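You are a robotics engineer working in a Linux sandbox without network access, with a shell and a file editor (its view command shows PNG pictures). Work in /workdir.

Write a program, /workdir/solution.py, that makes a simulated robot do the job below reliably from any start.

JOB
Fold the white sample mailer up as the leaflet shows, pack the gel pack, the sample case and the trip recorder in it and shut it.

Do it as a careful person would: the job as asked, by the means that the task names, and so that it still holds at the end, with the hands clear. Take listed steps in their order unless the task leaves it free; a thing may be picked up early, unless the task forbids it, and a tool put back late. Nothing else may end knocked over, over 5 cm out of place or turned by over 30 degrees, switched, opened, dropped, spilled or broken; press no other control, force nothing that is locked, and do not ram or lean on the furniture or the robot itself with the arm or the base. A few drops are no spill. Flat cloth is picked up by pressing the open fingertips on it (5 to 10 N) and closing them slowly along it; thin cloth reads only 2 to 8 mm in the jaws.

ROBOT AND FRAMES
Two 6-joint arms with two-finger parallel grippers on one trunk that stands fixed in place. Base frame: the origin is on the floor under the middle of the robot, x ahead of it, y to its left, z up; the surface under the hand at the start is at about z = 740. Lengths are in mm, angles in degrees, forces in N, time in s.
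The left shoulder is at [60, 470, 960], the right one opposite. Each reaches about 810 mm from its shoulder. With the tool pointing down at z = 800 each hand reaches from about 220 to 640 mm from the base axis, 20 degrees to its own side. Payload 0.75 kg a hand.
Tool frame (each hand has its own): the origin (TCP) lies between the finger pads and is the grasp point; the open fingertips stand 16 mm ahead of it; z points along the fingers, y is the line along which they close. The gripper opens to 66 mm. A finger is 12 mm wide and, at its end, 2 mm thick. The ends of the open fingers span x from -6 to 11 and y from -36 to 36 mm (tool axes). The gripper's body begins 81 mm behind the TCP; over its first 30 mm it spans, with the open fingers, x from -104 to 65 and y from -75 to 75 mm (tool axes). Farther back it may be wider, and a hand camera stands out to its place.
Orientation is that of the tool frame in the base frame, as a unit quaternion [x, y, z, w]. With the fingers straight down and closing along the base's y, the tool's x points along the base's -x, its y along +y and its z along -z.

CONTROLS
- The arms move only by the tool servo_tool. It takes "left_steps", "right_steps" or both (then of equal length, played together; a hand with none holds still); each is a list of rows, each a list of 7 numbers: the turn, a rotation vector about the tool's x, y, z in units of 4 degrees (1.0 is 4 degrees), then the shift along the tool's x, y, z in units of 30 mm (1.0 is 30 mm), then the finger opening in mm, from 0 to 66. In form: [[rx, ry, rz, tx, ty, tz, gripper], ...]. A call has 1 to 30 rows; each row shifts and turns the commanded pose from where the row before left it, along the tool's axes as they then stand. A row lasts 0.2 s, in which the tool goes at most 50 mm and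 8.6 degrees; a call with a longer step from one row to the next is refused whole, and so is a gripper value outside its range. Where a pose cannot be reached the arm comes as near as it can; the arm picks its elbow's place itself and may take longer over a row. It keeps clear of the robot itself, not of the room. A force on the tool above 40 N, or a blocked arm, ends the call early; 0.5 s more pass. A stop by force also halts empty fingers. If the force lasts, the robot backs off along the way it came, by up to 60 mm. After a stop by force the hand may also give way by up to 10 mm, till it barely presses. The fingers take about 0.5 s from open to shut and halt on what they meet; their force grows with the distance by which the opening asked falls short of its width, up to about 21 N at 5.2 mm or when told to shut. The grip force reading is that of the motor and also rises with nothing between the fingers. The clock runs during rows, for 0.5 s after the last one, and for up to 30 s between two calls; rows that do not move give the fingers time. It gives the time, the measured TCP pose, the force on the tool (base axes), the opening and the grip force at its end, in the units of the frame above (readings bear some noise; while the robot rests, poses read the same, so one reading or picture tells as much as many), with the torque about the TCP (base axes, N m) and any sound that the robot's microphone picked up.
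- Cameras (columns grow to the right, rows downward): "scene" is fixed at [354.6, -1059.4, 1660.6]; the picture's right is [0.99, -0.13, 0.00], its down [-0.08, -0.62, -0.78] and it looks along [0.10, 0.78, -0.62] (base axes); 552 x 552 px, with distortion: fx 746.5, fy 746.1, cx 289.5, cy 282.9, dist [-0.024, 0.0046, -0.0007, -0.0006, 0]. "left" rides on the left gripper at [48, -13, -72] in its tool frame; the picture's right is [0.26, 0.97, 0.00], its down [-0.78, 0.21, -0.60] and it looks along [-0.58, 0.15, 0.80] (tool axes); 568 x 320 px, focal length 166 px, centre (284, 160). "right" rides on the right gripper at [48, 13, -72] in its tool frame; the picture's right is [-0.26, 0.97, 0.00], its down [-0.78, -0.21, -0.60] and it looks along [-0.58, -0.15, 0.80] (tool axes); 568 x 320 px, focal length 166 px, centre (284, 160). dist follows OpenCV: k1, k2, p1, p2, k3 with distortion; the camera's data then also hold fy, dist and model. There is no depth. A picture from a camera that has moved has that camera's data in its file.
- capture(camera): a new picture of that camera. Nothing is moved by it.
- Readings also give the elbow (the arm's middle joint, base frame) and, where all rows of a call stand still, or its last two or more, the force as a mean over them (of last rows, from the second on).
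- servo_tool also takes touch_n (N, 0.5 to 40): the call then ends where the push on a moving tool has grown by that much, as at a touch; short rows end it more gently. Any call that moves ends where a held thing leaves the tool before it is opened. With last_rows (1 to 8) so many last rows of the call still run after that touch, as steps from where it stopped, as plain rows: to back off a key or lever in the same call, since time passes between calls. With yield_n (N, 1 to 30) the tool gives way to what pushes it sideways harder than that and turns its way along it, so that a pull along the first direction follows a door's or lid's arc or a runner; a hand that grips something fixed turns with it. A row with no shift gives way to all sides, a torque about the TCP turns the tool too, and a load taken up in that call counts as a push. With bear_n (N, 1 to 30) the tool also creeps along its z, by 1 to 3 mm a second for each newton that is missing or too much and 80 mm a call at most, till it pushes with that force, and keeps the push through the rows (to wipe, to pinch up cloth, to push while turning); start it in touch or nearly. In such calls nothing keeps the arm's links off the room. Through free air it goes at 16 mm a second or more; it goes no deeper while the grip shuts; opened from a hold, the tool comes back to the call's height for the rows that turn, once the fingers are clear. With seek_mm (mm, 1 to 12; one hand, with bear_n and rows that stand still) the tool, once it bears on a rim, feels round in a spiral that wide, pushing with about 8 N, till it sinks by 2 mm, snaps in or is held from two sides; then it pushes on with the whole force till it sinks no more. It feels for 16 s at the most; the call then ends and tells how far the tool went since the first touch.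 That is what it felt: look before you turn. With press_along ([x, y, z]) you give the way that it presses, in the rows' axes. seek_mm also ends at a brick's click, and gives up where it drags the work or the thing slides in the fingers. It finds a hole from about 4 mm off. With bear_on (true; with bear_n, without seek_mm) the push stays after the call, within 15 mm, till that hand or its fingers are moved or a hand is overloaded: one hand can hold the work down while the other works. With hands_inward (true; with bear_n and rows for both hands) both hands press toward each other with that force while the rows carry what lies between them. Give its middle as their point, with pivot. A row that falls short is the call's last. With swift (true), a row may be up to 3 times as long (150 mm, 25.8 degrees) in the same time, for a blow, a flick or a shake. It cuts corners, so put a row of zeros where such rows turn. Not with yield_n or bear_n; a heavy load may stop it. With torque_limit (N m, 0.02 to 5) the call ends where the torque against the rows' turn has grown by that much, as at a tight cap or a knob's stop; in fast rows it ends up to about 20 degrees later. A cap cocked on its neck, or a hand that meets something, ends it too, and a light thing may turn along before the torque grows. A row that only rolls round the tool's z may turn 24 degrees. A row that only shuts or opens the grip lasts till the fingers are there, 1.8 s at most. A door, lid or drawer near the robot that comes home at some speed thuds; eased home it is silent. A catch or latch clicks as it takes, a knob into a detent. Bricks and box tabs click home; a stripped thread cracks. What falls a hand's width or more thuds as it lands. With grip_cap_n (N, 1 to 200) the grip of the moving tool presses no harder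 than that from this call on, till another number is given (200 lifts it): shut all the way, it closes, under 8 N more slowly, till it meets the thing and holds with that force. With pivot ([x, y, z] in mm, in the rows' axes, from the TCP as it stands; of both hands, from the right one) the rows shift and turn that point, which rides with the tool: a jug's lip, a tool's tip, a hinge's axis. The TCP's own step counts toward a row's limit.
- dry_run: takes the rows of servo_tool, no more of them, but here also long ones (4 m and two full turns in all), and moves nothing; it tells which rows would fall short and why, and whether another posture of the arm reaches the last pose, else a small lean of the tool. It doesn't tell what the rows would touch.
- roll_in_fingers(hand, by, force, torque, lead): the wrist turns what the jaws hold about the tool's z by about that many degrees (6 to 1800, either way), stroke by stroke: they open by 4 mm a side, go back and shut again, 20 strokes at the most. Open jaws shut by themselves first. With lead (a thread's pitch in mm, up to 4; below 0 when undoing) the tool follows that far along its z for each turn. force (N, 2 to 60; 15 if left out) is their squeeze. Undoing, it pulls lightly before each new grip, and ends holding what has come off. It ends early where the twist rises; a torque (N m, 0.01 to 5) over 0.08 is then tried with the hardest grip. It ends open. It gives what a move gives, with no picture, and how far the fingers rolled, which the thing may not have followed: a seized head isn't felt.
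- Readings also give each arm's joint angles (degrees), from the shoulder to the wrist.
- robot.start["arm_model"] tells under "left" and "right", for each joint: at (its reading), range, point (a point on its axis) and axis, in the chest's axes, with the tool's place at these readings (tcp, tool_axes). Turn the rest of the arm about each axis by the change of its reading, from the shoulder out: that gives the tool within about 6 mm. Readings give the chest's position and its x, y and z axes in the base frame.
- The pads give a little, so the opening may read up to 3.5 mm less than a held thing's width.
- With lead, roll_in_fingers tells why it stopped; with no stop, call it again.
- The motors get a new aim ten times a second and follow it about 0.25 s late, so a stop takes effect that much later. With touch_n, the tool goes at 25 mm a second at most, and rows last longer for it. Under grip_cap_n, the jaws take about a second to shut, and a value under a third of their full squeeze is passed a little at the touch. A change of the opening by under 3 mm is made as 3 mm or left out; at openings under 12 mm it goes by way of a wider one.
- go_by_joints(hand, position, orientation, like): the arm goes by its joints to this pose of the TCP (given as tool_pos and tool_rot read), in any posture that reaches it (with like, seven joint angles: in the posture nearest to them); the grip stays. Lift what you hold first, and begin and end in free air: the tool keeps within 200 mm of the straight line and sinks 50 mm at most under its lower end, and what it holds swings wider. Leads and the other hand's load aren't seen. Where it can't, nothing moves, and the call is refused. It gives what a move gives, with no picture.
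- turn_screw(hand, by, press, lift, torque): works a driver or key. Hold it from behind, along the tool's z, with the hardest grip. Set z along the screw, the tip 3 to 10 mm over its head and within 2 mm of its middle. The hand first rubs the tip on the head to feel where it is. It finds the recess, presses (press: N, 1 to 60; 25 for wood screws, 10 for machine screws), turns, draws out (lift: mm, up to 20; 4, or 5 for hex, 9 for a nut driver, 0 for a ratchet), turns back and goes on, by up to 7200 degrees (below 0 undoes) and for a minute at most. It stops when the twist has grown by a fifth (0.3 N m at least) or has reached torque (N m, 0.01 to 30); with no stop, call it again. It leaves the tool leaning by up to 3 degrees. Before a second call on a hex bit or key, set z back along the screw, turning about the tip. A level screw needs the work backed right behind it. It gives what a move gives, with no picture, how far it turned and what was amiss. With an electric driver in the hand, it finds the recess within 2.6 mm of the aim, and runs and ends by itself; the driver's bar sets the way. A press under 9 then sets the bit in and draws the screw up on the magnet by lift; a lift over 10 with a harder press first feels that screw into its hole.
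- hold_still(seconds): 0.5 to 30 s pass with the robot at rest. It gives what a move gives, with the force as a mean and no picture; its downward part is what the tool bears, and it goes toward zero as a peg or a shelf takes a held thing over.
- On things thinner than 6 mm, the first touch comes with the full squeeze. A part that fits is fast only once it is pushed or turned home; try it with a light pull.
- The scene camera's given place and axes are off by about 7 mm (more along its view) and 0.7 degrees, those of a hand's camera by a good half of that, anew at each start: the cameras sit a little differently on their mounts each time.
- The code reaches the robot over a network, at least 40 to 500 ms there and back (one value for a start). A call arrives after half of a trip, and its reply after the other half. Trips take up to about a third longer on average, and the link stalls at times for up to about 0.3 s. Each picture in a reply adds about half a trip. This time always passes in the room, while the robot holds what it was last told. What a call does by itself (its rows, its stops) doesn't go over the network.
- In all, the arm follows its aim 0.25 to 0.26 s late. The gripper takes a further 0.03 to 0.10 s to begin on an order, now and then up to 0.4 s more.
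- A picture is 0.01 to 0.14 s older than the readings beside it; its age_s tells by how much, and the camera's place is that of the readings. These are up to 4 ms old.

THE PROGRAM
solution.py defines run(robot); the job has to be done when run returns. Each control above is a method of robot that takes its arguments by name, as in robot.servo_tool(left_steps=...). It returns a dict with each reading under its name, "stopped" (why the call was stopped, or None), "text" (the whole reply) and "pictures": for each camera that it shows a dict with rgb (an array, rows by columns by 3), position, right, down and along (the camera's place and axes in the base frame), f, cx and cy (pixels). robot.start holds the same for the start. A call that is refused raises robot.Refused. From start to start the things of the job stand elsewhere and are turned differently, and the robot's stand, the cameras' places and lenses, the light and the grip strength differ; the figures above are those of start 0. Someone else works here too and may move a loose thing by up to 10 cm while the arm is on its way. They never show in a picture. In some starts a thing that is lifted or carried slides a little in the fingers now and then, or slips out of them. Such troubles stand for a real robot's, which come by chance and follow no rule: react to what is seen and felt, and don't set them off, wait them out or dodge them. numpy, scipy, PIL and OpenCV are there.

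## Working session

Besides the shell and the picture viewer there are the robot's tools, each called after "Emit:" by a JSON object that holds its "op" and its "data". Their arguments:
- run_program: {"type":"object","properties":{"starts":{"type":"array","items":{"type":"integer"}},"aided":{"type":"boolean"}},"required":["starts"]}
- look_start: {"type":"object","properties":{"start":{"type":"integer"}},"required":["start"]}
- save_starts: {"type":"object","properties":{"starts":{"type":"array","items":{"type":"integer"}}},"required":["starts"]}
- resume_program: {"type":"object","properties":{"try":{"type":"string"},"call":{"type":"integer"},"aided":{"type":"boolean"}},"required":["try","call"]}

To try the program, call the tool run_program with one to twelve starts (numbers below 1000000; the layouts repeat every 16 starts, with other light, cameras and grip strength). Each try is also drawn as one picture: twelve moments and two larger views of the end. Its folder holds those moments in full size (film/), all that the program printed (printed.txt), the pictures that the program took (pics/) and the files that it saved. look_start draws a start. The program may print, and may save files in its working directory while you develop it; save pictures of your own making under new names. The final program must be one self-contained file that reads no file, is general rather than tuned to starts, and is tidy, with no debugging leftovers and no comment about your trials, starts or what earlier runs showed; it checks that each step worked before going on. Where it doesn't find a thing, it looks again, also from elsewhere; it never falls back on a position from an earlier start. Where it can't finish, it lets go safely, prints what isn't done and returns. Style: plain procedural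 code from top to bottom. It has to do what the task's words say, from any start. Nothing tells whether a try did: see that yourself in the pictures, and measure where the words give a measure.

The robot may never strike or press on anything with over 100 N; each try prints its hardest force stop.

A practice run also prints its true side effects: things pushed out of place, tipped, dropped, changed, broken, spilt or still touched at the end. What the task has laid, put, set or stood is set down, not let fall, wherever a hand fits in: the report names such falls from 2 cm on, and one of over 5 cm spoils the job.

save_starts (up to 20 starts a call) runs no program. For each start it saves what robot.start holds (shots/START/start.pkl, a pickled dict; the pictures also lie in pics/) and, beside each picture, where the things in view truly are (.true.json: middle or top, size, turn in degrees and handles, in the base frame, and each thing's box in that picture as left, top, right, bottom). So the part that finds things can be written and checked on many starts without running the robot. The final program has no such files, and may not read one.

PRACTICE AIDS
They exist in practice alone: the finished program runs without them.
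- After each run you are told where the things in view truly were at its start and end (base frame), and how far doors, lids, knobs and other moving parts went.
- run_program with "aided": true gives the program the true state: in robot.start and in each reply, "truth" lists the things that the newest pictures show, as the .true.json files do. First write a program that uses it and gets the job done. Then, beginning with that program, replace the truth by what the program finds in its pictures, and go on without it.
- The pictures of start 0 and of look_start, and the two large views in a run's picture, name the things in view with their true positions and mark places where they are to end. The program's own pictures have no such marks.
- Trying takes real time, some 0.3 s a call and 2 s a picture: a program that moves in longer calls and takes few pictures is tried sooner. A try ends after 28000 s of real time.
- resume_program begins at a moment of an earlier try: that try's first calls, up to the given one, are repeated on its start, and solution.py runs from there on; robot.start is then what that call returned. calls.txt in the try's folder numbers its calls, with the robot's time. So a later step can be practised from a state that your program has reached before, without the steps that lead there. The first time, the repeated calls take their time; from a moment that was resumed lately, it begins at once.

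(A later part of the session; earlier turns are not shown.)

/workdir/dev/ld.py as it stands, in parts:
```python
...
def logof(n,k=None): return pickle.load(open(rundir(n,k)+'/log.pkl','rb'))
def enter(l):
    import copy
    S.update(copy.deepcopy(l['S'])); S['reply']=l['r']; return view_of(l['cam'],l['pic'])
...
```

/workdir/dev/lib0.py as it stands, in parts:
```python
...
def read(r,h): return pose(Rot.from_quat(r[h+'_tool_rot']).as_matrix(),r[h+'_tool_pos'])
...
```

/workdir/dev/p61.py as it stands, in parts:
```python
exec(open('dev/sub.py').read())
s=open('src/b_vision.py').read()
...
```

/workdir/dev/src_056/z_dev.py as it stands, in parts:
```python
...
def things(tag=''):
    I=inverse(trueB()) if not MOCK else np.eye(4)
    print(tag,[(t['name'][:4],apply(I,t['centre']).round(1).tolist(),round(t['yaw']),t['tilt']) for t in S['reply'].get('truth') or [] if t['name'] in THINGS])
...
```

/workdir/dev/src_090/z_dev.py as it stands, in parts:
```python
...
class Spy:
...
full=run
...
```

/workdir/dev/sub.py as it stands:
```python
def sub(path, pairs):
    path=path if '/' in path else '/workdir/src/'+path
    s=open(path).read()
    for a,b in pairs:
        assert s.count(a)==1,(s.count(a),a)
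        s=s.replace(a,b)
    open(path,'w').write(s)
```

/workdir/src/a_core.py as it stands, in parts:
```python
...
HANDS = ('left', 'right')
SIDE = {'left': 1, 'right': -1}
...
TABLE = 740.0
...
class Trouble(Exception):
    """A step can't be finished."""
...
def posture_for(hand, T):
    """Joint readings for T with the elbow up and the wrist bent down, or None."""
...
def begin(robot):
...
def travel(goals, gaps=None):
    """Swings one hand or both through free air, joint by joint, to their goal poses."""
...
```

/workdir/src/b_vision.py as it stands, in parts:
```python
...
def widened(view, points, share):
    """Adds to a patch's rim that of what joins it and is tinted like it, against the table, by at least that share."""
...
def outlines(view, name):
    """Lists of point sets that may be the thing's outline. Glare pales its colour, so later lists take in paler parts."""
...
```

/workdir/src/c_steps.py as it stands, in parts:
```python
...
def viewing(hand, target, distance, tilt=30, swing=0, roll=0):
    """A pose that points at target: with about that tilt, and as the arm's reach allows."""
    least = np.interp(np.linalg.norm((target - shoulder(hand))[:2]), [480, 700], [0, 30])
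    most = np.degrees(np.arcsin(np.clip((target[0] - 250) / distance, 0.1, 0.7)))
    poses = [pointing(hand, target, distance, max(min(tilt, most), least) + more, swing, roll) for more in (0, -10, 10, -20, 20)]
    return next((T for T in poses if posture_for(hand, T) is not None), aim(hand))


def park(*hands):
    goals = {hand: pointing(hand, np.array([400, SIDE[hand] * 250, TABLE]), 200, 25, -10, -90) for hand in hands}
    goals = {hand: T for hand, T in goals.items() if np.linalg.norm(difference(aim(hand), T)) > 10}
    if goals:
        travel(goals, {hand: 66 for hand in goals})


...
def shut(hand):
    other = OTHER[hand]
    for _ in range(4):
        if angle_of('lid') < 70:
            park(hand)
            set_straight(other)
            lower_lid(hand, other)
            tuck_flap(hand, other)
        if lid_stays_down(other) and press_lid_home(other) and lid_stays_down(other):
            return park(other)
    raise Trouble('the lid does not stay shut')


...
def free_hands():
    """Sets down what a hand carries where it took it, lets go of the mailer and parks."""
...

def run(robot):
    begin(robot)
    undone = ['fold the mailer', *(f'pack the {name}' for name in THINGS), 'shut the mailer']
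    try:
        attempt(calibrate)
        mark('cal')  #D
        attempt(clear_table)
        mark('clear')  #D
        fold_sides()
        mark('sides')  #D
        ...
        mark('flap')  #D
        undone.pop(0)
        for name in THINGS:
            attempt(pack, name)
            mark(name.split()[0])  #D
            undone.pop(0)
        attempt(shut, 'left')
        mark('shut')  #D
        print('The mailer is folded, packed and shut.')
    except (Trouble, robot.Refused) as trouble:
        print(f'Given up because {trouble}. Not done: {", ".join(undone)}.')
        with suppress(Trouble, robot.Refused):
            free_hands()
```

```bash
cd /workdir && cat runs/090_start163/printed.txt; grep -v -E "s (servo_tool|capture|hold_still)$" runs/090_start163/calls.txt | head; wc -l runs/090_start*/calls.txt; ls runs/090_start163 runs/090_start163/film; for d in runs/090_start*; do echo $d; cat $d/printed.txt; done
```

```text
The mailer is folded, packed and shut.
   465 runs/090_start156/calls.txt
   443 runs/090_start157/calls.txt
   490 runs/090_start158/calls.txt
   199 runs/090_start159/calls.txt
   457 runs/090_start160/calls.txt
   446 runs/090_start161/calls.txt
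   460 runs/090_start162/calls.txt
   457 runs/090_start163/calls.txt
   470 runs/090_start164/calls.txt
   460 runs/090_start168/calls.txt
   456 runs/090_start169/calls.txt
   447 runs/090_start170/calls.txt
  5250 total
runs/090_start163:
calls.txt
film
film.png
pics
printed.txt
solution.py

runs/090_start163/film:
00_0s.png
01_41s.png
02_79s.png
03_134s.png
04_203s.png
05_289s.png
06_407s.png
07_563s.png
08_741s.png
09_916s.png
10_1076s.png
11_1207s.png
runs/090_start156
The mailer is folded, packed and shut.
runs/090_start157
The mailer is folded, packed and shut.
runs/090_start158
The mailer is folded, packed and shut.
runs/090_start159
Beginning a step again because the trip recorder is not to be seen.
Beginning a step again because the trip recorder is not to be seen.
Given up because the trip recorder is not to be seen. Not done: fold the mailer, pack the gel pack, pack the sample case, pack the trip recorder, shut the mailer.
runs/090_start160
The mailer is folded, packed and shut.
runs/090_start161
The mailer is folded, packed and shut.
runs/090_start162
The mailer is folded, packed and shut.
runs/090_start163
The mailer is folded, packed and shut.
runs/090_start164
The mailer is folded, packed and shut.
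runs/090_start168
The mailer is folded, packed and shut.
runs/090_start169
The mailer is folded, packed and shut.
runs/090_start170
The mailer is folded, packed and shut.
```

View /workdir/runs/090_start163/film.png

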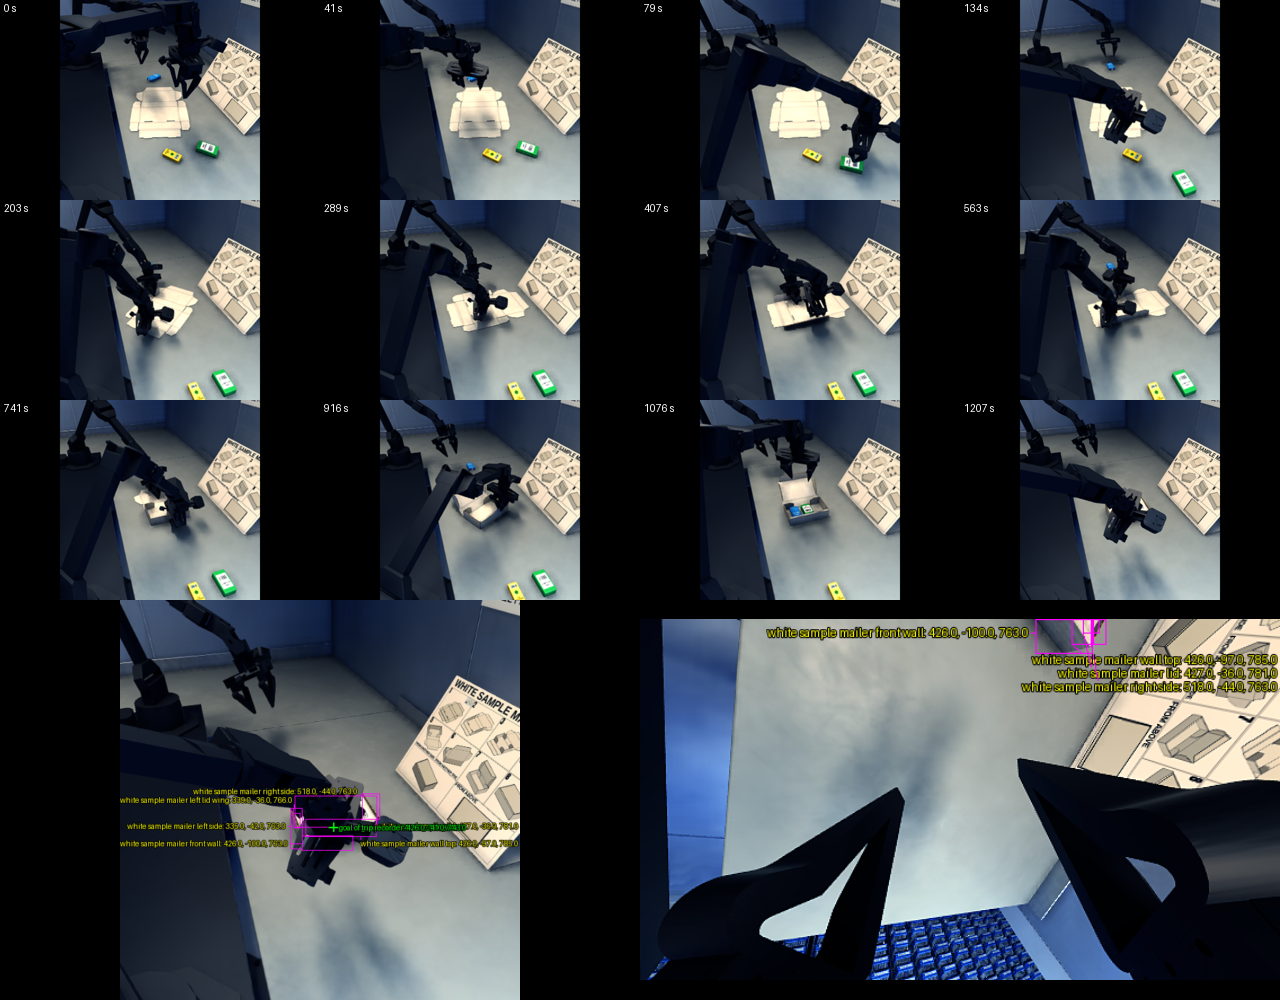

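```bash
cd /workdir && cat > dev/p62.py <<'EOF'
exec(open('dev/sub.py').read())
sub('c_steps.py',[
('''            return park(other)
    raise Trouble('the lid does not stay shut')''','''            return
    raise Trouble('the lid does not stay shut')'''),
('''def run(robot):
    begin(robot)''','''def stand_back():
    park(*HANDS)
    travel({hand: viewing(hand, np.array([310, SIDE[hand] * 480, TABLE]), 180, 10) for hand in HANDS})


def run(robot):
    begin(robot)'''),
('''        print('The mailer is folded, packed and shut.')
    except (Trouble, robot.Refused) as trouble:
        print(f'Given up because {trouble}. Not done: {", ".join(undone)}.')
        with suppress(Trouble, robot.Refused):
            free_hands()''','''        print('The mailer is folded, packed and shut.')
    except (Trouble, robot.Refused) as trouble:
        print(f'Given up because {trouble}. Not done: {", ".join(undone)}.')
    with suppress(Trouble, robot.Refused):
        free_hands()
        stand_back()'''),
('''def stand_back():
    park(*HANDS)
''','''def stand_back():
'''),
])
EOF
python3 dev/p62.py; cat > src/e.py <<'EOF'
def main(robot):
    full(Spy(robot))
EOF
python3 - <<'EOF'
exec(open('/workdir/dev/ld.py').read())
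l=logof(91,159)[-1]; enter(l)
for h in HANDS:
    T=viewing(h,np.array([310,SIDE[h]*480,TABLE]),180,10); print(T[:3,3],T[:3,2],posture_for(h,T))
EOF
./mk.sh; grep -n "def free_hands" -A16 src/c_steps.py
```

```text
[278.8 478.8 917.3] [ 0.2  0.  -1. ] [ -0.5 -25.7 144.5  -2.6  52.3  -3.1]
[ 278.8 -478.8  917.3] [ 0.2 -0.  -1. ] [ -0.9 -26.7 144.6  -3.9  52.3   2.1]
1052:def free_hands():
1053-    """Sets down what a hand carries where it took it, lets go of the mailer and parks."""
1054-    for hand in HANDS:
1055-        S[hand]['q'], S[hand]['force'] = read_joints(hand), np.zeros(3)
1056-        if S[hand]['taken'] and holds(hand, S[hand]['taken'][0]):
1057-            name, T = S[hand]['taken']
1058-            move(hand, shifted(aim(hand), 50 * EZ))
1059-            travel({hand: shifted(T, 60 * EZ)})
1060-            put(hand, name, T)
1061-        elif where(hand, TIP)[2] < TABLE + 135:
1062-            let_go(hand, min(S['reply'][hand + '_finger_gap'] + 12, 66))
1063-    park(*HANDS)
1064-
1065-
1066-def attempt(step, *arguments):
1067-    """Does a step of the job. Where that goes wrong, frees the hands and begins it again."""
1068-    for tries_left in (2, 1, 0):
```

Emit:
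{"op": "run_program", "data": {"starts": [159,178,179,180,181,182,183,184,185,186,187,188], "aided": true}}

```text
start 159: the program ran to its end; ended at 1207 s after 475 calls; force stops 0; side effects: none; picture: runs/092_start159/film.png
truly, at the start (base frame, mm): white sample mailer middle [441.0, -52.0, 741.0], turned 22.0 degrees; gel pack middle [472.0, 283.0, 751.0], turned -106.0 degrees; white sample mailer inside top [440.0, -51.0, 743.0], turned 22.0 degrees; sample case middle [694.0, -389.0, 752.0], turned -169.0 degrees; trip recorder middle [268.0, -271.0, 749.0], turned 52.0 degrees; white sample mailer lid middle [385.0, 88.0, 741.0], turned to -0.0 degrees (shut 90.0, open 0.0); white sample mailer left lid wing middle [289.0, 53.0, 741.0], turned to 0.0 degrees (shut 90.0, open 0.0); white sample mailer lid flap middle [360.0, 152.0, 741.0], turned to 0.0 degrees (shut 90.0, open 0.0); white sample mailer back wall middle [412.0, 20.0, 741.0], turned to -0.0 degrees (shut 90.0, open 0.0); white sample mailer left back ear middle [307.0, -22.0, 741.0], turned to 0.0 degrees (shut 90.0, open 0.0); white sample mailer right lid wing middle [480.0, 128.0, 741.0], turned to 0.0 degrees (shut 90.0, open 0.0); white sample mailer inner wall middle [488.0, -171.0, 741.0], turned to 0.0 degrees (shut 90.0, open 0.0); white sample mailer left front ear middle [366.0, -169.0, 741.0], turned to -0.0 degrees (shut 90.0, open 0.0); white sample mailer right back ear middle [517.0, 61.0, 741.0], turned to 0.0 degrees (shut 90.0, open 0.0); white sample mailer left side middle [336.0, -94.0, 741.0], turned to 0.0 degrees (shut 90.0, open 0.0); white sample mailer wall top middle [479.0, -148.0, 741.0], turned to -0.0 degrees (shut 90.0,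 open 0.0)
truly, at the end (base frame, mm): white sample mailer middle [422.0, -46.0, 741.0], turned -1.0 degrees; gel pack middle [371.0, -38.0, 754.0], turned 178.0 degrees; white sample mailer inside top [422.0, -44.0, 743.0], turned -1.0 degrees; sample case middle [417.0, -38.0, 755.0], turned -1.0 degrees; trip recorder middle [471.0, -36.0, 752.0], turned -3.0 degrees; white sample mailer wall top middle [422.0, -99.0, 785.0], turned to 90.5 degrees (shut 90.0, open 0.0); white sample mailer front wall middle [422.0, -102.0, 763.0], turned to 89.3 degrees (shut 90.0, open 0.0); white sample mailer inner wall middle [422.0, -95.0, 763.0], turned to 88.6 degrees (shut 90.0, open 0.0)
truly, parts that move: white sample mailer lid turns from 90 (shut) to 0 (open) degrees: -0 at the start, -3.4 to 96.5 on the way, 96.4 at the end; white sample mailer left lid wing turns from 90 (shut) to 0 (open) degrees: 0 at the start, -1.4 to 145.3 on the way, 87.5 at the end; white sample mailer lid flap turns from 90 (shut) to 0 (open) degrees: 0 at the start, -21.9 to 105.3 on the way, 83 at the end; white sample mailer back wall turns from 90 (shut) to 0 (open) degrees: -0 at the start, -1.3 to 90.6 on the way, 87.3 at the end; white sample mailer left back ear turns from 90 (shut) to 0 (open) degrees: 0 at the start, -28.8 to 146.6 on the way, 89.3 at the end; white sample mailer right lid wing turns from 90 (shut) to 0 (open) degrees: 0 at the start, 0 to 149.9 on the way, 87.5 at the end; white sample mailer inner wall turns from 90 (shut) to 0 (open) degrees: 0 at the start, -0.1 to 110.7 on the way, 88.6 at the end; white sample mailer left front ear turns from 90 (shut) to 0 (open) degrees: -0 at the start, -28.9 to 146.2 on the way, 89.5 at the end
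283 STOP stopped in row 5 (right hand): the held thing left the tool; the commanded pose is now the squeeze_inner_wall<roll_front<attempt
290 HEARD 'click, click' squeeze_inner_wall<roll_front<attempt
The mailer is folded, packed and shut.
cal:19 clear:82 laid:116 sides:176 ears:236 front:267 down:282 rolled:303 open:323 flap:369 gel:390 sample:411 trip:431 shut:473

start 178: the program ran to its end; ended at 1173 s after 456 calls; force stops 0; side effects: none; picture: runs/092_start178/film.png
truly, at the start (base frame, mm): white sample mailer middle [400.0, -4.0, 741.0], turned 147.0 degrees; gel pack middle [484.0, 297.0, 751.0], turned -129.0 degrees; white sample mailer inside top [399.0, -5.0, 743.0], turned 147.0 degrees; sample case middle [455.0, -279.0, 752.0], turned 175.0 degrees; trip recorder middle [326.0, -295.0, 749.0], turned 158.0 degrees; white sample mailer right front ear middle [349.0, 125.0, 741.0], turned to -0.0 degrees (shut 90.0, open 0.0); white sample mailer right side middle [305.0, 58.0, 741.0], turned to 0.0 degrees (shut 90.0, open 0.0); white sample mailer front wall middle [442.0, 62.0, 741.0], turned to -0.0 degrees (shut 90.0, open 0.0); white sample mailer wall top middle [456.0, 83.0, 741.0], turned to -0.0 degrees (shut 90.0, open 0.0); white sample mailer inner wall middle [469.0, 103.0, 741.0], turned to 0.0 degrees (shut 90.0, open 0.0); white sample mailer left lid wing middle [402.0, -188.0, 741.0], turned to 0.0 degrees (shut 90.0, open 0.0); white sample mailer right back ear middle [263.0, -7.0, 741.0], turned to 0.0 degrees (shut 90.0, open 0.0); white sample mailer lid flap middle [280.0, -188.0, 741.0], turned to 0.0 degrees (shut 90.0, open 0.0); white sample mailer lid middle [317.0, -130.0, 741.0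], turned to -0.0 degrees (shut 90.0, open 0.0); white sample mailer left back ear middle [452.0, -130.0, 741.0], turned to 0.0 degrees (shut 90.0, open 0.0); white sample mailer back wall middle [357.0, -69.0, 741.0], turned to -0.0 degrees (shut 90.0, open 0.0)
truly, at the end (base frame, mm): white sample mailer middle [434.0, -44.0, 741.0], turned -2.0 degrees; gel pack middle [381.0, -35.0, 754.0], turned -180.0 degrees; white sample mailer inside top [434.0, -42.0, 743.0], turned -2.0 degrees; sample case middle [430.0, -34.0, 755.0], turned -2.0 degrees; trip recorder middle [483.0, -37.0, 752.0], turned -3.0 degrees; white sample mailer wall top middle [432.0, -97.0, 785.0], turned to 89.7 degrees (shut 90.0, open 0.0); white sample mailer front wall middle [432.0, -100.0, 763.0], turned to 89.4 degrees (shut 90.0, open 0.0); white sample mailer inner wall middle [432.0, -94.0, 763.0], turned to 90.6 degrees (shut 90.0, open 0.0)
truly, parts that move: white sample mailer right front ear turns from 90 (shut) to 0 (open) degrees: -0 at the start, -26.5 to 145.8 on the way, 89.5 at the end; white sample mailer right side turns from 90 (shut) to 0 (open) degrees: 0 at the start, -0.1 to 145.5 on the way, 89.8 at the end; white sample mailer front wall turns from 90 (shut) to 0 (open) degrees: -0 at the start, -0.1 to 92 on the way, 89.4 at the end; white sample mailer wall top turns from 90 (shut) to 0 (open) degrees: -0 at the start, -0.3 to 98.1 on the way, 89.7 at the end; white sample mailer inner wall turns from 90 (shut) to 0 (open) degrees: 0 at the start, 0 to 113.7 on the way, 90.6 at the end; white sample mailer left lid wing turns from 90 (shut) to 0 (open) degrees: 0 at the start, -1.2 to 144.5 on the way, 87.5 at the end; white sample mailer right back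 ear turns from 90 (shut) to 0 (open) degrees: 0 at the start, -26.5 to 145.8 on the way, 89.3 at the end; white sample mailer lid flap turns from 90 (shut) to 0 (open) degrees: 0 at the start, -15.1 to 105.4 on the way, 81.5 at the end
271 HEARD 'click, click' squeeze_inner_wall<roll_front<attempt
The mailer is folded, packed and shut.
cal:19 clear:71 laid:113 sides:158 ears:218 front:249 down:264 rolled:284 open:304 flap:350 gel:371 sample:392 trip:412 shut:454

start 179: the program ran to its end; ended at 1339 s after 456 calls; force stops 0; side effects: none; picture: runs/092_start179/film.png
truly, at the start (base frame, mm): white sample mailer middle [391.0, -35.0, 741.0], turned -17.0 degrees; gel pack middle [458.0, 293.0, 751.0], turned -65.0 degrees; white sample mailer inside top [391.0, -33.0, 743.0], turned -17.0 degrees; sample case middle [498.0, -301.0, 752.0], turned 46.0 degrees; trip recorder middle [362.0, -284.0, 749.0], turned -139.0 degrees; white sample mailer left lid wing middle [337.0, 142.0, 741.0], turned to 0.0 degrees (shut 90.0, open 0.0); white sample mailer left back ear middle [305.0, 72.0, 741.0], turned to 0.0 degrees (shut 90.0, open 0.0); white sample mailer lid middle [434.0, 110.0, 741.0], turned to -0.0 degrees (shut 90.0, open 0.0); white sample mailer back wall middle [413.0, 40.0, 741.0], turned to -0.0 degrees (shut 90.0, open 0.0); white sample mailer left side middle [282.0, -2.0, 741.0], turned to 0.0 degrees (shut 90.0, open 0.0); white sample mailer right front ear middle [476.0, -144.0, 741.0], turned to -0.0 degrees (shut 90.0, open 0.0); white sample mailer lid flap middle [454.0, 176.0, 741.0], turned to 0.0 degrees (shut 90.0, open 0.0); white sample mailer inner wall middle [354.0, -157.0, 741.0], turned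 to 0.0 degrees (shut 90.0, open 0.0); white sample mailer wall top middle [361.0, -134.0, 741.0], turned to -0.0 degrees (shut 90.0, open 0.0); white sample mailer right lid wing middle [533.0, 83.0, 741.0], turned to 0.0 degrees (shut 90.0, open 0.0); white sample mailer left front ear middle [259.0, -79.0, 741.0], turned to -0.0 degrees (shut 90.0, open 0.0)
truly, at the end (base frame, mm): white sample mailer middle [421.0, -44.0, 741.0], turned 1.0 degrees; gel pack middle [369.0, -38.0, 754.0], turned 180.0 degrees; white sample mailer inside top [421.0, -43.0, 743.0], turned 1.0 degrees; sample case middle [415.0, -37.0, 755.0], turned 1.0 degrees; trip recorder middle [470.0, -37.0, 752.0], turned 180.0 degrees; white sample mailer left front ear middle [357.0, -99.0, 763.0], turned to 89.5 degrees (shut 90.0, open 0.0); white sample mailer wall top middle [422.0, -98.0, 785.0], turned to 89.5 degrees (shut 90.0, open 0.0); white sample mailer front wall middle [422.0, -101.0, 763.0], turned to 89.3 degrees (shut 90.0, open 0.0); white sample mailer inner wall middle [422.0, -94.0, 763.0], turned to 89.5 degrees (shut 90.0, open 0.0)
truly, parts that move: white sample mailer left lid wing turns from 90 (shut) to 0 (open) degrees: 0 at the start, -1.8 to 144.4 on the way, 87.5 at the end; white sample mailer left back ear turns from 90 (shut) to 0 (open) degrees: 0 at the start, -28 to 146.3 on the way, 89.3 at the end; white sample mailer lid turns from 90 (shut) to 0 (open) degrees: -0 at the start, -4.6 to 96.5 on the way, 96.4 at the end; white sample mailer back wall turns from 90 (shut) to 0 (open) degrees: -0 at the start, -0.5 to 90.7 on the way, 87.3 at the end; white sample mailer left side turns from 90 (shut) to 0 (open) degrees: 0 at the start, 0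 to 146.6 on the way, 89.9 at the end; white sample mailer right front ear turns from 90 (shut) to 0 (open) degrees: -0 at the start, -29 to 146 on the way, 89.5 at the end; white sample mailer lid flap turns from 90 (shut) to 0 (open) degrees: 0 at the start, -19.7 to 103.9 on the way, 83 at the end; white sample mailer inner wall turns from 90 (shut) to 0 (open) degrees: 0 at the start, 0 to 111 on the way, 89.5 at the end
271 HEARD 'click, click' squeeze_inner_wall<roll_front<attempt
The mailer is folded, packed and shut.
cal:19 clear:74 laid:100 sides:158 ears:218 front:249 down:264 rolled:284 open:304 flap:350 gel:371 sample:392 trip:412 shut:454

start 180: the program ran to its end; ended at 1169 s after 457 calls; force stops 0; side effects: none; picture: runs/092_start180/film.png
truly, at the start (base frame, mm): white sample mailer middle [412.0, 45.0, 741.0], turned -176.0 degrees; gel pack middle [509.0, 309.0, 751.0], turned -161.0 degrees; white sample mailer inside top [413.0, 44.0, 743.0], turned -176.0 degrees; sample case middle [687.0, -293.0, 752.0], turned 123.0 degrees; trip recorder middle [435.0, -330.0, 749.0], turned 149.0 degrees; white sample mailer right front ear middle [295.0, 118.0, 741.0], turned to -0.0 degrees (shut 90.0, open 0.0); white sample mailer wall top middle [406.0, 148.0, 741.0], turned to -0.0 degrees (shut 90.0, open 0.0); white sample mailer front wall middle [407.0, 124.0, 741.0], turned to -0.0 degrees (shut 90.0, open 0.0); white sample mailer inner wall middle [404.0, 173.0, 741.0], turned to 0.0 degrees (shut 90.0, open 0.0); white sample mailer right side middle [300.0, 38.0, 741.0], turned to 0.0 degrees (shut 90.0, open 0.0); white sample mailer right lid wing middle [320.0, -115.0, 741.0], turned to 0.0 degrees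 (shut 90.0, open 0.0); white sample mailer right back ear middle [305.0, -39.0, 741.0], turned to 0.0 degrees (shut 90.0, open 0.0); white sample mailer back wall middle [418.0, -33.0, 741.0], turned to -0.0 degrees (shut 90.0, open 0.0); white sample mailer left front ear middle [520.0, 133.0, 741.0], turned to -0.0 degrees (shut 90.0, open 0.0); white sample mailer lid flap middle [427.0, -174.0, 741.0], turned to 0.0 degrees (shut 90.0, open 0.0); white sample mailer lid middle [422.0, -105.0, 741.0], turned to -0.0 degrees (shut 90.0, open 0.0)
truly, at the end (base frame, mm): white sample mailer middle [432.0, -47.0, 741.0], turned 0.0 degrees; gel pack middle [376.0, -41.0, 754.0], turned 0.0 degrees; white sample mailer inside top [432.0, -45.0, 743.0], turned 0.0 degrees; sample case middle [423.0, -40.0, 755.0], turned -4.0 degrees; trip recorder middle [482.0, -39.0, 752.0], turned -1.0 degrees; white sample mailer wall top middle [432.0, -101.0, 785.0], turned to 86.5 degrees (shut 90.0, open 0.0); white sample mailer front wall middle [432.0, -104.0, 763.0], turned to 89.3 degrees (shut 90.0, open 0.0); white sample mailer inner wall middle [432.0, -97.0, 764.0], turned to 92.6 degrees (shut 90.0, open 0.0)
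truly, parts that move: white sample mailer right front ear turns from 90 (shut) to 0 (open) degrees: -0 at the start, -29.8 to 146.5 on the way, 89.5 at the end; white sample mailer wall top turns from 90 (shut) to 0 (open) degrees: -0 at the start, -0.3 to 98.2 on the way, 86.5 at the end; white sample mailer front wall turns from 90 (shut) to 0 (open) degrees: -0 at the start, -0.1 to 91.9 on the way, 89.3 at the end; white sample mailer inner wall turns from 90 (shut) to 0 (open) degrees: 0 at the start, 0 to 111.6 on the way, 92.6 at the end; white sample mailer right side turns from 90 (shut) to 0 (open) degrees: 0 at the start, -0.1 to 147 on the way, 89.8 at the end; white sample mailer right lid wing turns from 90 (shut) to 0 (open) degrees: 0 at the start, -0.1 to 149.3 on the way, 87.5 at the end; white sample mailer right back ear turns from 90 (shut) to 0 (open) degrees: 0 at the start, -29.7 to 146.4 on the way, 89.4 at the end; white sample mailer back wall turns from 90 (shut) to 0 (open) degrees: -0 at the start, -1.2 to 90.7 on the way, 87.3 at the end
272 HEARD 'click, click' squeeze_inner_wall<roll_front<attempt
The mailer is folded, packed and shut.
cal:19 clear:87 laid:113 sides:159 ears:219 front:250 down:265 rolled:285 open:305 flap:351 gel:372 sample:393 trip:413 shut:455

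start 181: the program ran to its end; ended at 1144 s after 455 calls; force stops 0; side effects: none; picture: runs/092_start181/film.png
truly, at the start (base frame, mm): white sample mailer middle [461.0, -30.0, 741.0], turned -9.0 degrees; gel pack middle [395.0, 380.0, 751.0], turned -162.0 degrees; white sample mailer inside top [461.0, -28.0, 743.0], turned -9.0 degrees; sample case middle [540.0, -251.0, 752.0], turned 103.0 degrees; trip recorder middle [274.0, -225.0, 749.0], turned -16.0 degrees; white sample mailer left back ear middle [361.0, 64.0, 741.0], turned to 0.0 degrees (shut 90.0, open 0.0); white sample mailer left lid wing middle [383.0, 138.0, 741.0], turned to 0.0 degrees (shut 90.0, open 0.0); white sample mailer inner wall middle [441.0, -156.0, 741.0], turned to 0.0 degrees (shut 90.0, open 0.0); white sample mailer wall top middle [445.0, -132.0, 741.0], turned to -0.0 degrees (shut 90.0, open 0.0); white sample mailer left side middle [349.0, -12.0, 741.0], turned to 0.0 degrees (shut 90.0, open 0.0); white sample mailer front wall middle [449.0, -107.0, 741.0], turned to -0.0 degrees (shut 90.0, open 0.0); white sample mailer lid middle [484.0, 120.0, 741.0], turned to -0.0 degrees (shut 90.0, open 0.0); white sample mailer back wall middle [473.0, 48.0, 741.0], turned to -0.0 degrees (shut 90.0, open 0.0); white sample mailer left front ear middle [337.0, -92.0, 741.0], turned to -0.0 degrees (shut 90.0, open 0.0); white sample mailer lid flap middle [495.0, 188.0, 741.0], turned to 0.0 degrees (shut 90.0, open 0.0); white sample mailer right front ear middle [560.0, -126.0, 741.0], turned to -0.0 degrees (shut 90.0, open 0.0)
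truly, at the end (base frame, mm): white sample mailer middle [427.0, -39.0, 741.0], turned 0.0 degrees; gel pack middle [377.0, -37.0, 754.0], turned -1.0 degrees; white sample mailer inside top [427.0, -37.0, 743.0], turned 0.0 degrees; sample case middle [423.0, -29.0, 755.0], turned 2.0 degrees; trip recorder middle [477.0, -30.0, 752.0], turned 178.0 degrees; white sample mailer wall top middle [427.0, -92.0, 784.0], turned to 91.1 degrees (shut 90.0, open 0.0); white sample mailer front wall middle [427.0, -95.0, 763.0], turned to 89.3 degrees (shut 90.0, open 0.0); white sample mailer inner wall middle [427.0, -89.0, 763.0], turned to 88.6 degrees (shut 90.0, open 0.0)
truly, parts that move: white sample mailer left back ear turns from 90 (shut) to 0 (open) degrees: 0 at the start, -28.3 to 146.2 on the way, 89.3 at the end; white sample mailer left lid wing turns from 90 (shut) to 0 (open) degrees: 0 at the start, -1 to 145.3 on the way, 87.5 at the end; white sample mailer inner wall turns from 90 (shut) to 0 (open) degrees: 0 at the start, 0 to 111.6 on the way, 88.6 at the end; white sample mailer wall top turns from 90 (shut) to 0 (open) degrees: -0 at the start, -0.2 to 98.2 on the way, 91.1 at the end; white sample mailer left side turns from 90 (shut) to 0 (open) degrees: 0 at the start, 0 to 146.7 on the way, 89.9 at the end; white sample mailer front wall turns from 90 (shut) to 0 (open) degrees: -0 at the start, -0.1 to 92.1 on the way, 89.3 at the end; white sample mailer lid turns from 90 (shut) to 0 (open) degrees: -0 at the start, -3.1 to 96.5 on the way, 96.4 at the end; white sample mailer back wall turns from 90 (shut) to 0 (open) degrees: -0 at the start, -1.3 to 90.7 on the way, 87.3 at the end
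270 HEARD 'click, click' squeeze_inner_wall<roll_front<attempt
The mailer is folded, packed and shut.
cal:19 clear:70 laid:104 sides:157 ears:217 front:248 down:263 rolled:283 open:303 flap:349 gel:370 sample:391 trip:411 shut:453

start 182: the program ran to its end; ended at 1218 s after 475 calls; force stops 0; side effects: none; picture: runs/092_start182/film.png
truly, at the start (base frame, mm): white sample mailer middle [419.0, 45.0, 741.0], turned -156.0 degrees; gel pack middle [404.0, 300.0, 751.0], turned 131.0 degrees; white sample mailer inside top [419.0, 44.0, 743.0], turned -156.0 degrees; sample case middle [384.0, -262.0, 752.0], turned -138.0 degrees; trip recorder middle [487.0, -329.0, 749.0], turned -108.0 degrees; white sample mailer wall top middle [378.0, 140.0, 741.0], turned to -0.0 degrees (shut 90.0, open 0.0); white sample mailer inner wall middle [368.0, 162.0, 741.0], turned to 0.0 degrees (shut 90.0, open 0.0); white sample mailer front wall middle [388.0, 117.0, 741.0], turned to -0.0 degrees (shut 90.0, open 0.0); white sample mailer right front ear middle [283.0, 74.0, 741.0], turned to -0.0 degrees (shut 90.0, open 0.0); white sample mailer right lid wing middle [386.0, -137.0, 741.0], turned to 0.0 degrees (shut 90.0, open 0.0); white sample mailer right side middle [315.0, 0.0, 741.0], turned to 0.0 degrees (shut 90.0, open 0.0); white sample mailer right back ear middle [346.0, -71.0, 741.0], turned to 0.0 degrees (shut 90.0, open 0.0); white sample mailer lid flap middle [506.0, -156.0, 741.0], turned to 0.0 degrees (shut 90.0, open 0.0); white sample mailer lid middle [479.0, -93.0, 741.0], turned to -0.0 degrees (shut 90.0, open 0.0); white sample mailer left front ear middle [490.0, 164.0, 741.0], turned to -0.0 degrees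 (shut 90.0, open 0.0); white sample mailer back wall middle [450.0, -27.0, 741.0], turned to -0.0 degrees (shut 90.0, open 0.0)
truly, at the end (base frame, mm): white sample mailer middle [424.0, -50.0, 741.0], turned 1.0 degrees; gel pack middle [375.0, -43.0, 754.0], turned 0.0 degrees; white sample mailer inside top [424.0, -49.0, 743.0], turned 1.0 degrees; sample case middle [421.0, -46.0, 755.0], turned 178.0 degrees; trip recorder middle [474.0, -41.0, 752.0], turned 180.0 degrees; white sample mailer left front ear middle [360.0, -105.0, 763.0], turned to 89.5 degrees (shut 90.0, open 0.0); white sample mailer wall top middle [424.0, -104.0, 784.0], turned to 92.2 degrees (shut 90.0, open 0.0); white sample mailer front wall middle [424.0, -107.0, 763.0], turned to 89.3 degrees (shut 90.0, open 0.0); white sample mailer inner wall middle [424.0, -100.0, 763.0], turned to 86.9 degrees (shut 90.0, open 0.0)
truly, parts that move: white sample mailer wall top turns from 90 (shut) to 0 (open) degrees: -0 at the start, -0.1 to 98.3 on the way, 92.2 at the end; white sample mailer inner wall turns from 90 (shut) to 0 (open) degrees: 0 at the start, 0 to 111.1 on the way, 86.9 at the end; white sample mailer front wall turns from 90 (shut) to 0 (open) degrees: -0 at the start, -0.1 to 92.3 on the way, 89.3 at the end; white sample mailer right front ear turns from 90 (shut) to 0 (open) degrees: -0 at the start, -22.7 to 147 on the way, 89.5 at the end; white sample mailer right lid wing turns from 90 (shut) to 0 (open) degrees: 0 at the start, 0 to 148 on the way, 87.5 at the end; white sample mailer right side turns from 90 (shut) to 0 (open) degrees: 0 at the start, -0.1 to 144.1 on the way, 89.8 at the end; white sample mailer right back ear turns from 90 (shut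) to 0 (open) degrees: 0 at the start, -22.7 to 146.1 on the way, 89.7 at the end; white sample mailer lid flap turns from 90 (shut) to 0 (open) degrees: 0 at the start, -19.5 to 103.7 on the way, 83 at the end
278 HEARD 'click, click' squeeze_inner_wall<roll_front<attempt
388 STOP stopped in row 5 (right hand): the held thing left the tool; the commanded pose is now the pick<take_up<pack
The mailer is folded, packed and shut.
cal:19 clear:82 laid:108 sides:165 ears:225 front:256 down:271 rolled:291 open:311 flap:357 gel:378 sample:411 trip:431 shut:473

start 183: the program ran to its end; ended at 1159 s after 454 calls; force stops 0; side effects: none; picture: runs/092_start183/film.png
truly, at the start (base frame, mm): white sample mailer middle [462.0, -33.0, 741.0], turned 80.0 degrees; gel pack middle [458.0, 300.0, 751.0], turned -63.0 degrees; white sample mailer inside top [461.0, -33.0, 743.0], turned 80.0 degrees; sample case middle [432.0, -278.0, 752.0], turned -121.0 degrees; trip recorder middle [518.0, -373.0, 749.0], turned -42.0 degrees; white sample mailer right lid wing middle [328.0, 94.0, 741.0], turned to 0.0 degrees (shut 90.0, open 0.0); white sample mailer right back ear middle [405.0, 92.0, 741.0], turned to 0.0 degrees (shut 90.0, open 0.0); white sample mailer lid middle [313.0, -7.0, 741.0], turned to -0.0 degrees (shut 90.0, open 0.0); white sample mailer lid flap middle [246.0, 4.0, 741.0], turned to -0.0 degrees (shut 90.0, open 0.0); white sample mailer back wall middle [385.0, -20.0, 741.0], turned to -0.0 degrees (shut 90.0, open 0.0); white sample mailer right side middle [482.0, 79.0, 741.0], turned to 0.0 degrees (shut 90.0, open 0.0); white sample mailer left side middle [443.0, -144.0, 741.0], turned to 0.0 degrees (shut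 90.0, open 0.0); white sample mailer left front ear middle [522.0, -158.0, 741.0], turned to -0.0 degrees (shut 90.0, open 0.0); white sample mailer left back ear middle [367.0, -131.0, 741.0], turned to 0.0 degrees (shut 90.0, open 0.0); white sample mailer left lid wing middle [294.0, -108.0, 741.0], turned to 0.0 degrees (shut 90.0, open 0.0); white sample mailer right front ear middle [561.0, 65.0, 741.0], turned to -0.0 degrees (shut 90.0, open 0.0)
truly, at the end (base frame, mm): white sample mailer middle [429.0, -40.0, 741.0], turned 1.0 degrees; gel pack middle [379.0, -34.0, 754.0], turned -179.0 degrees; white sample mailer inside top [429.0, -38.0, 743.0], turned 1.0 degrees; sample case middle [427.0, -34.0, 755.0], turned -179.0 degrees; trip recorder middle [480.0, -32.0, 752.0], turned 180.0 degrees; white sample mailer wall top middle [429.0, -94.0, 784.0], turned to 91.9 degrees (shut 90.0, open 0.0); white sample mailer front wall middle [429.0, -97.0, 763.0], turned to 89.4 degrees (shut 90.0, open 0.0); white sample mailer inner wall middle [429.0, -90.0, 763.0], turned to 88.0 degrees (shut 90.0, open 0.0); white sample mailer lid flap middle [429.0, -86.0, 761.0], turned to 82.0 degrees (shut 90.0, open 0.0)
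truly, parts that move: white sample mailer right lid wing turns from 90 (shut) to 0 (open) degrees: 0 at the start, -0.6 to 147.2 on the way, 87.5 at the end; white sample mailer right back ear turns from 90 (shut) to 0 (open) degrees: 0 at the start, -43.6 to 146 on the way, 89.3 at the end; white sample mailer lid turns from 90 (shut) to 0 (open) degrees: -0 at the start, -4.9 to 96.5 on the way, 96.4 at the end; white sample mailer lid flap turns from 90 (shut) to 0 (open) degrees: -0 at the start, -13.8 to 107.6 on the way, 82 at the end; white sample mailer back wall turns from 90 (shut) to 0 (open) degrees: -0 at the start, -1.7 to 90.7 on the way, 87.3 at the end; white sample mailer right side turns from 90 (shut) to 0 (open) degrees: 0 at the start, 0 to 150.3 on the way, 89.8 at the end; white sample mailer left side turns from 90 (shut) to 0 (open) degrees: 0 at the start, -0.1 to 146.5 on the way, 89.9 at the end; white sample mailer left front ear turns from 90 (shut) to 0 (open) degrees: -0 at the start, -27.9 to 146.5 on the way, 89.5 at the end
269 HEARD 'click, click' squeeze_inner_wall<roll_front<attempt
The mailer is folded, packed and shut.
cal:19 clear:76 laid:110 sides:155 ears:216 front:247 down:262 rolled:282 open:302 flap:348 gel:369 sample:390 trip:410 shut:452

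start 184: the program ran to its end; ended at 1241 s after 469 calls; force stops 0; side effects: none; picture: runs/092_start184/film.png
truly, at the start (base frame, mm): white sample mailer middle [425.0, -4.0, 741.0], turned -177.0 degrees; gel pack middle [634.0, 300.0, 751.0], turned -144.0 degrees; white sample mailer inside top [425.0, -6.0, 743.0], turned -177.0 degrees; sample case middle [555.0, -348.0, 752.0], turned 13.0 degrees; trip recorder middle [647.0, -151.0, 749.0], turned -116.0 degrees; white sample mailer right front ear middle [308.0, 71.0, 741.0], turned to -0.0 degrees (shut 90.0, open 0.0); white sample mailer wall top middle [420.0, 99.0, 741.0], turned to -0.0 degrees (shut 90.0, open 0.0); white sample mailer inner wall middle [419.0, 123.0, 741.0], turned to 0.0 degrees (shut 90.0, open 0.0); white sample mailer front wall middle [421.0, 74.0, 741.0], turned to -0.0 degrees (shut 90.0, open 0.0); white sample mailer right side middle [312.0, -10.0, 741.0], turned to 0.0 degrees (shut 90.0, open 0.0); white sample mailer right back ear middle [315.0, -87.0, 741.0], turned to 0.0 degrees (shut 90.0, open 0.0); white sample mailer left front ear middle [534.0, 81.0, 741.0], turned to -0.0 degrees (shut 90.0, open 0.0); white sample mailer right lid wing middle [329.0, -163.0, 741.0], turned to 0.0 degrees (shut 90.0, open 0.0); white sample mailer back wall middle [428.0, -83.0, 741.0], turned to -0.0 degrees (shut 90.0, open 0.0); white sample mailer left side middle [538.0, 1.0, 741.0], turned to 0.0 degrees (shut 90.0, open 0.0); white sample mailer lid middle [432.0, -155.0, 741.0], turned to -0.0 degrees (shut 90.0, open 0.0)
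truly, at the end (base frame, mm): white sample mailer middle [422.0, -42.0, 741.0], turned 0.0 degrees; gel pack middle [369.0, -36.0, 754.0], turned 0.0 degrees; white sample mailer inside top [422.0, -41.0, 743.0], turned 0.0 degrees; sample case middle [416.0, -36.0, 755.0], turned 178.0 degrees; trip recorder middle [473.0, -32.0, 752.0], turned 177.0 degrees; white sample mailer wall top middle [422.0, -96.0, 785.0], turned to 89.3 degrees (shut 90.0, open 0.0); white sample mailer front wall middle [422.0, -99.0, 763.0], turned to 89.3 degrees (shut 90.0, open 0.0); white sample mailer inner wall middle [422.0, -92.0, 763.0], turned to 89.7 degrees (shut 90.0, open 0.0)
truly, parts that move: white sample mailer right front ear turns from 90 (shut) to 0 (open) degrees: -0 at the start, -27.2 to 146.7 on the way, 89.5 at the end; white sample mailer wall top turns from 90 (shut) to 0 (open) degrees: -0 at the start, -0 to 98.2 on the way, 89.3 at the end; white sample mailer inner wall turns from 90 (shut) to 0 (open) degrees: 0 at the start, 0 to 113.6 on the way, 89.7 at the end; white sample mailer front wall turns from 90 (shut) to 0 (open) degrees: -0 at the start, -0.1 to 91.8 on the way, 89.3 at the end; white sample mailer right side turns from 90 (shut) to 0 (open) degrees: 0 at the start, 0 to 145.7 on the way, 89.9 at the end; white sample mailer right back ear turns from 90 (shut) to 0 (open) degrees: 0 at the start, -27.1 to 146.1 on the way, 89.3 at the end; white sample mailer left front ear turns from 90 (shut) to 0 (open) degrees: -0 at the start, -27.9 to 146.4 on the way, 89.6 at the end; white sample mailer right lid wing turns from 90 (shut) to 0 (open) degrees: 0 at the start, -0.1 to 150.7 on the way, 87.5 at the end
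263 HEARD 'click, click' squeeze_inner_wall<roll_front<attempt
Beginning a step again because the right hand does not reach [470. -33. 793.].
The mailer is folded, packed and shut.
cal:19 clear:85 laid:103 sides:149 ears:209 front:240 down:255 rolled:275 open:295 flap:341 gel:362 sample:383 trip:425 shut:467

start 185: the program ran to its end; ended at 1354 s after 464 calls; force stops 0; side effects: none; picture: runs/092_start185/film.png
truly, at the start (base frame, mm): white sample mailer middle [446.0, 132.0, 741.0], turned 178.0 degrees; gel pack middle [332.0, 322.0, 751.0], turned 46.0 degrees; white sample mailer inside top [446.0, 130.0, 743.0], turned 178.0 degrees; sample case middle [635.0, -225.0, 752.0], turned -142.0 degrees; trip recorder middle [462.0, -342.0, 749.0], turned 3.0 degrees; white sample mailer right front ear middle [336.0, 217.0, 741.0], turned to -0.0 degrees (shut 90.0, open 0.0); white sample mailer right side middle [333.0, 137.0, 741.0], turned to 0.0 degrees (shut 90.0, open 0.0); white sample mailer front wall middle [449.0, 210.0, 741.0], turned to -0.0 degrees (shut 90.0, open 0.0); white sample mailer wall top middle [450.0, 235.0, 741.0], turned to -0.0 degrees (shut 90.0, open 0.0); white sample mailer inner wall middle [451.0, 260.0, 741.0], turned to 0.0 degrees (shut 90.0, open 0.0); white sample mailer right back ear middle [330.0, 59.0, 741.0], turned to 0.0 degrees (shut 90.0, open 0.0); white sample mailer back wall middle [443.0, 54.0, 741.0], turned to -0.0 degrees (shut 90.0, open 0.0); white sample mailer right lid wing middle [337.0, -17.0, 741.0], turned to 0.0 degrees (shut 90.0, open 0.0); white sample mailer lid flap middle [437.0, -88.0, 741.0], turned to 0.0 degrees (shut 90.0, open 0.0); white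 sample mailer left front ear middle [562.0, 208.0, 741.0], turned to -0.0 degrees (shut 90.0, open 0.0); white sample mailer left side middle [559.0, 127.0, 741.0], turned to 0.0 degrees (shut 90.0, open 0.0)
truly, at the end (base frame, mm): white sample mailer middle [423.0, -48.0, 741.0], turned 0.0 degrees; gel pack middle [369.0, -42.0, 754.0], turned 0.0 degrees; white sample mailer inside top [423.0, -47.0, 743.0], turned 0.0 degrees; sample case middle [416.0, -41.0, 755.0], turned 177.0 degrees; trip recorder middle [474.0, -40.0, 752.0], turned 179.0 degrees; white sample mailer wall top middle [423.0, -102.0, 785.0], turned to 86.8 degrees (shut 90.0, open 0.0); white sample mailer front wall middle [423.0, -105.0, 763.0], turned to 89.3 degrees (shut 90.0, open 0.0); white sample mailer inner wall middle [423.0, -98.0, 764.0], turned to 92.3 degrees (shut 90.0, open 0.0)
truly, parts that move: white sample mailer right front ear turns from 90 (shut) to 0 (open) degrees: -0 at the start, -42.1 to 146.7 on the way, 89.5 at the end; white sample mailer right side turns from 90 (shut) to 0 (open) degrees: 0 at the start, -0.1 to 149.9 on the way, 89.8 at the end; white sample mailer front wall turns from 90 (shut) to 0 (open) degrees: -0 at the start, -0.1 to 91.7 on the way, 89.3 at the end; white sample mailer wall top turns from 90 (shut) to 0 (open) degrees: -0 at the start, -0.1 to 98.4 on the way, 86.8 at the end; white sample mailer inner wall turns from 90 (shut) to 0 (open) degrees: 0 at the start, 0 to 109.7 on the way, 92.3 at the end; white sample mailer right back ear turns from 90 (shut) to 0 (open) degrees: 0 at the start, -42.1 to 146.2 on the way, 89.3 at the end; white sample mailer back wall turns from 90 (shut) to 0 (open) degrees: -0 at the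 start, -1.9 to 90.7 on the way, 87.3 at the end; white sample mailer right lid wing turns from 90 (shut) to 0 (open) degrees: 0 at the start, -0.3 to 148.4 on the way, 87.5 at the end
279 HEARD 'click, click' squeeze_inner_wall<roll_front<attempt
The mailer is folded, packed and shut.
cal:19 clear:79 laid:113 sides:166 ears:226 front:257 down:272 rolled:292 open:312 flap:358 gel:379 sample:400 trip:420 shut:462

start 186: the program ran to its end; ended at 1179 s after 446 calls; force stops 0; side effects: none; picture: runs/092_start186/film.png
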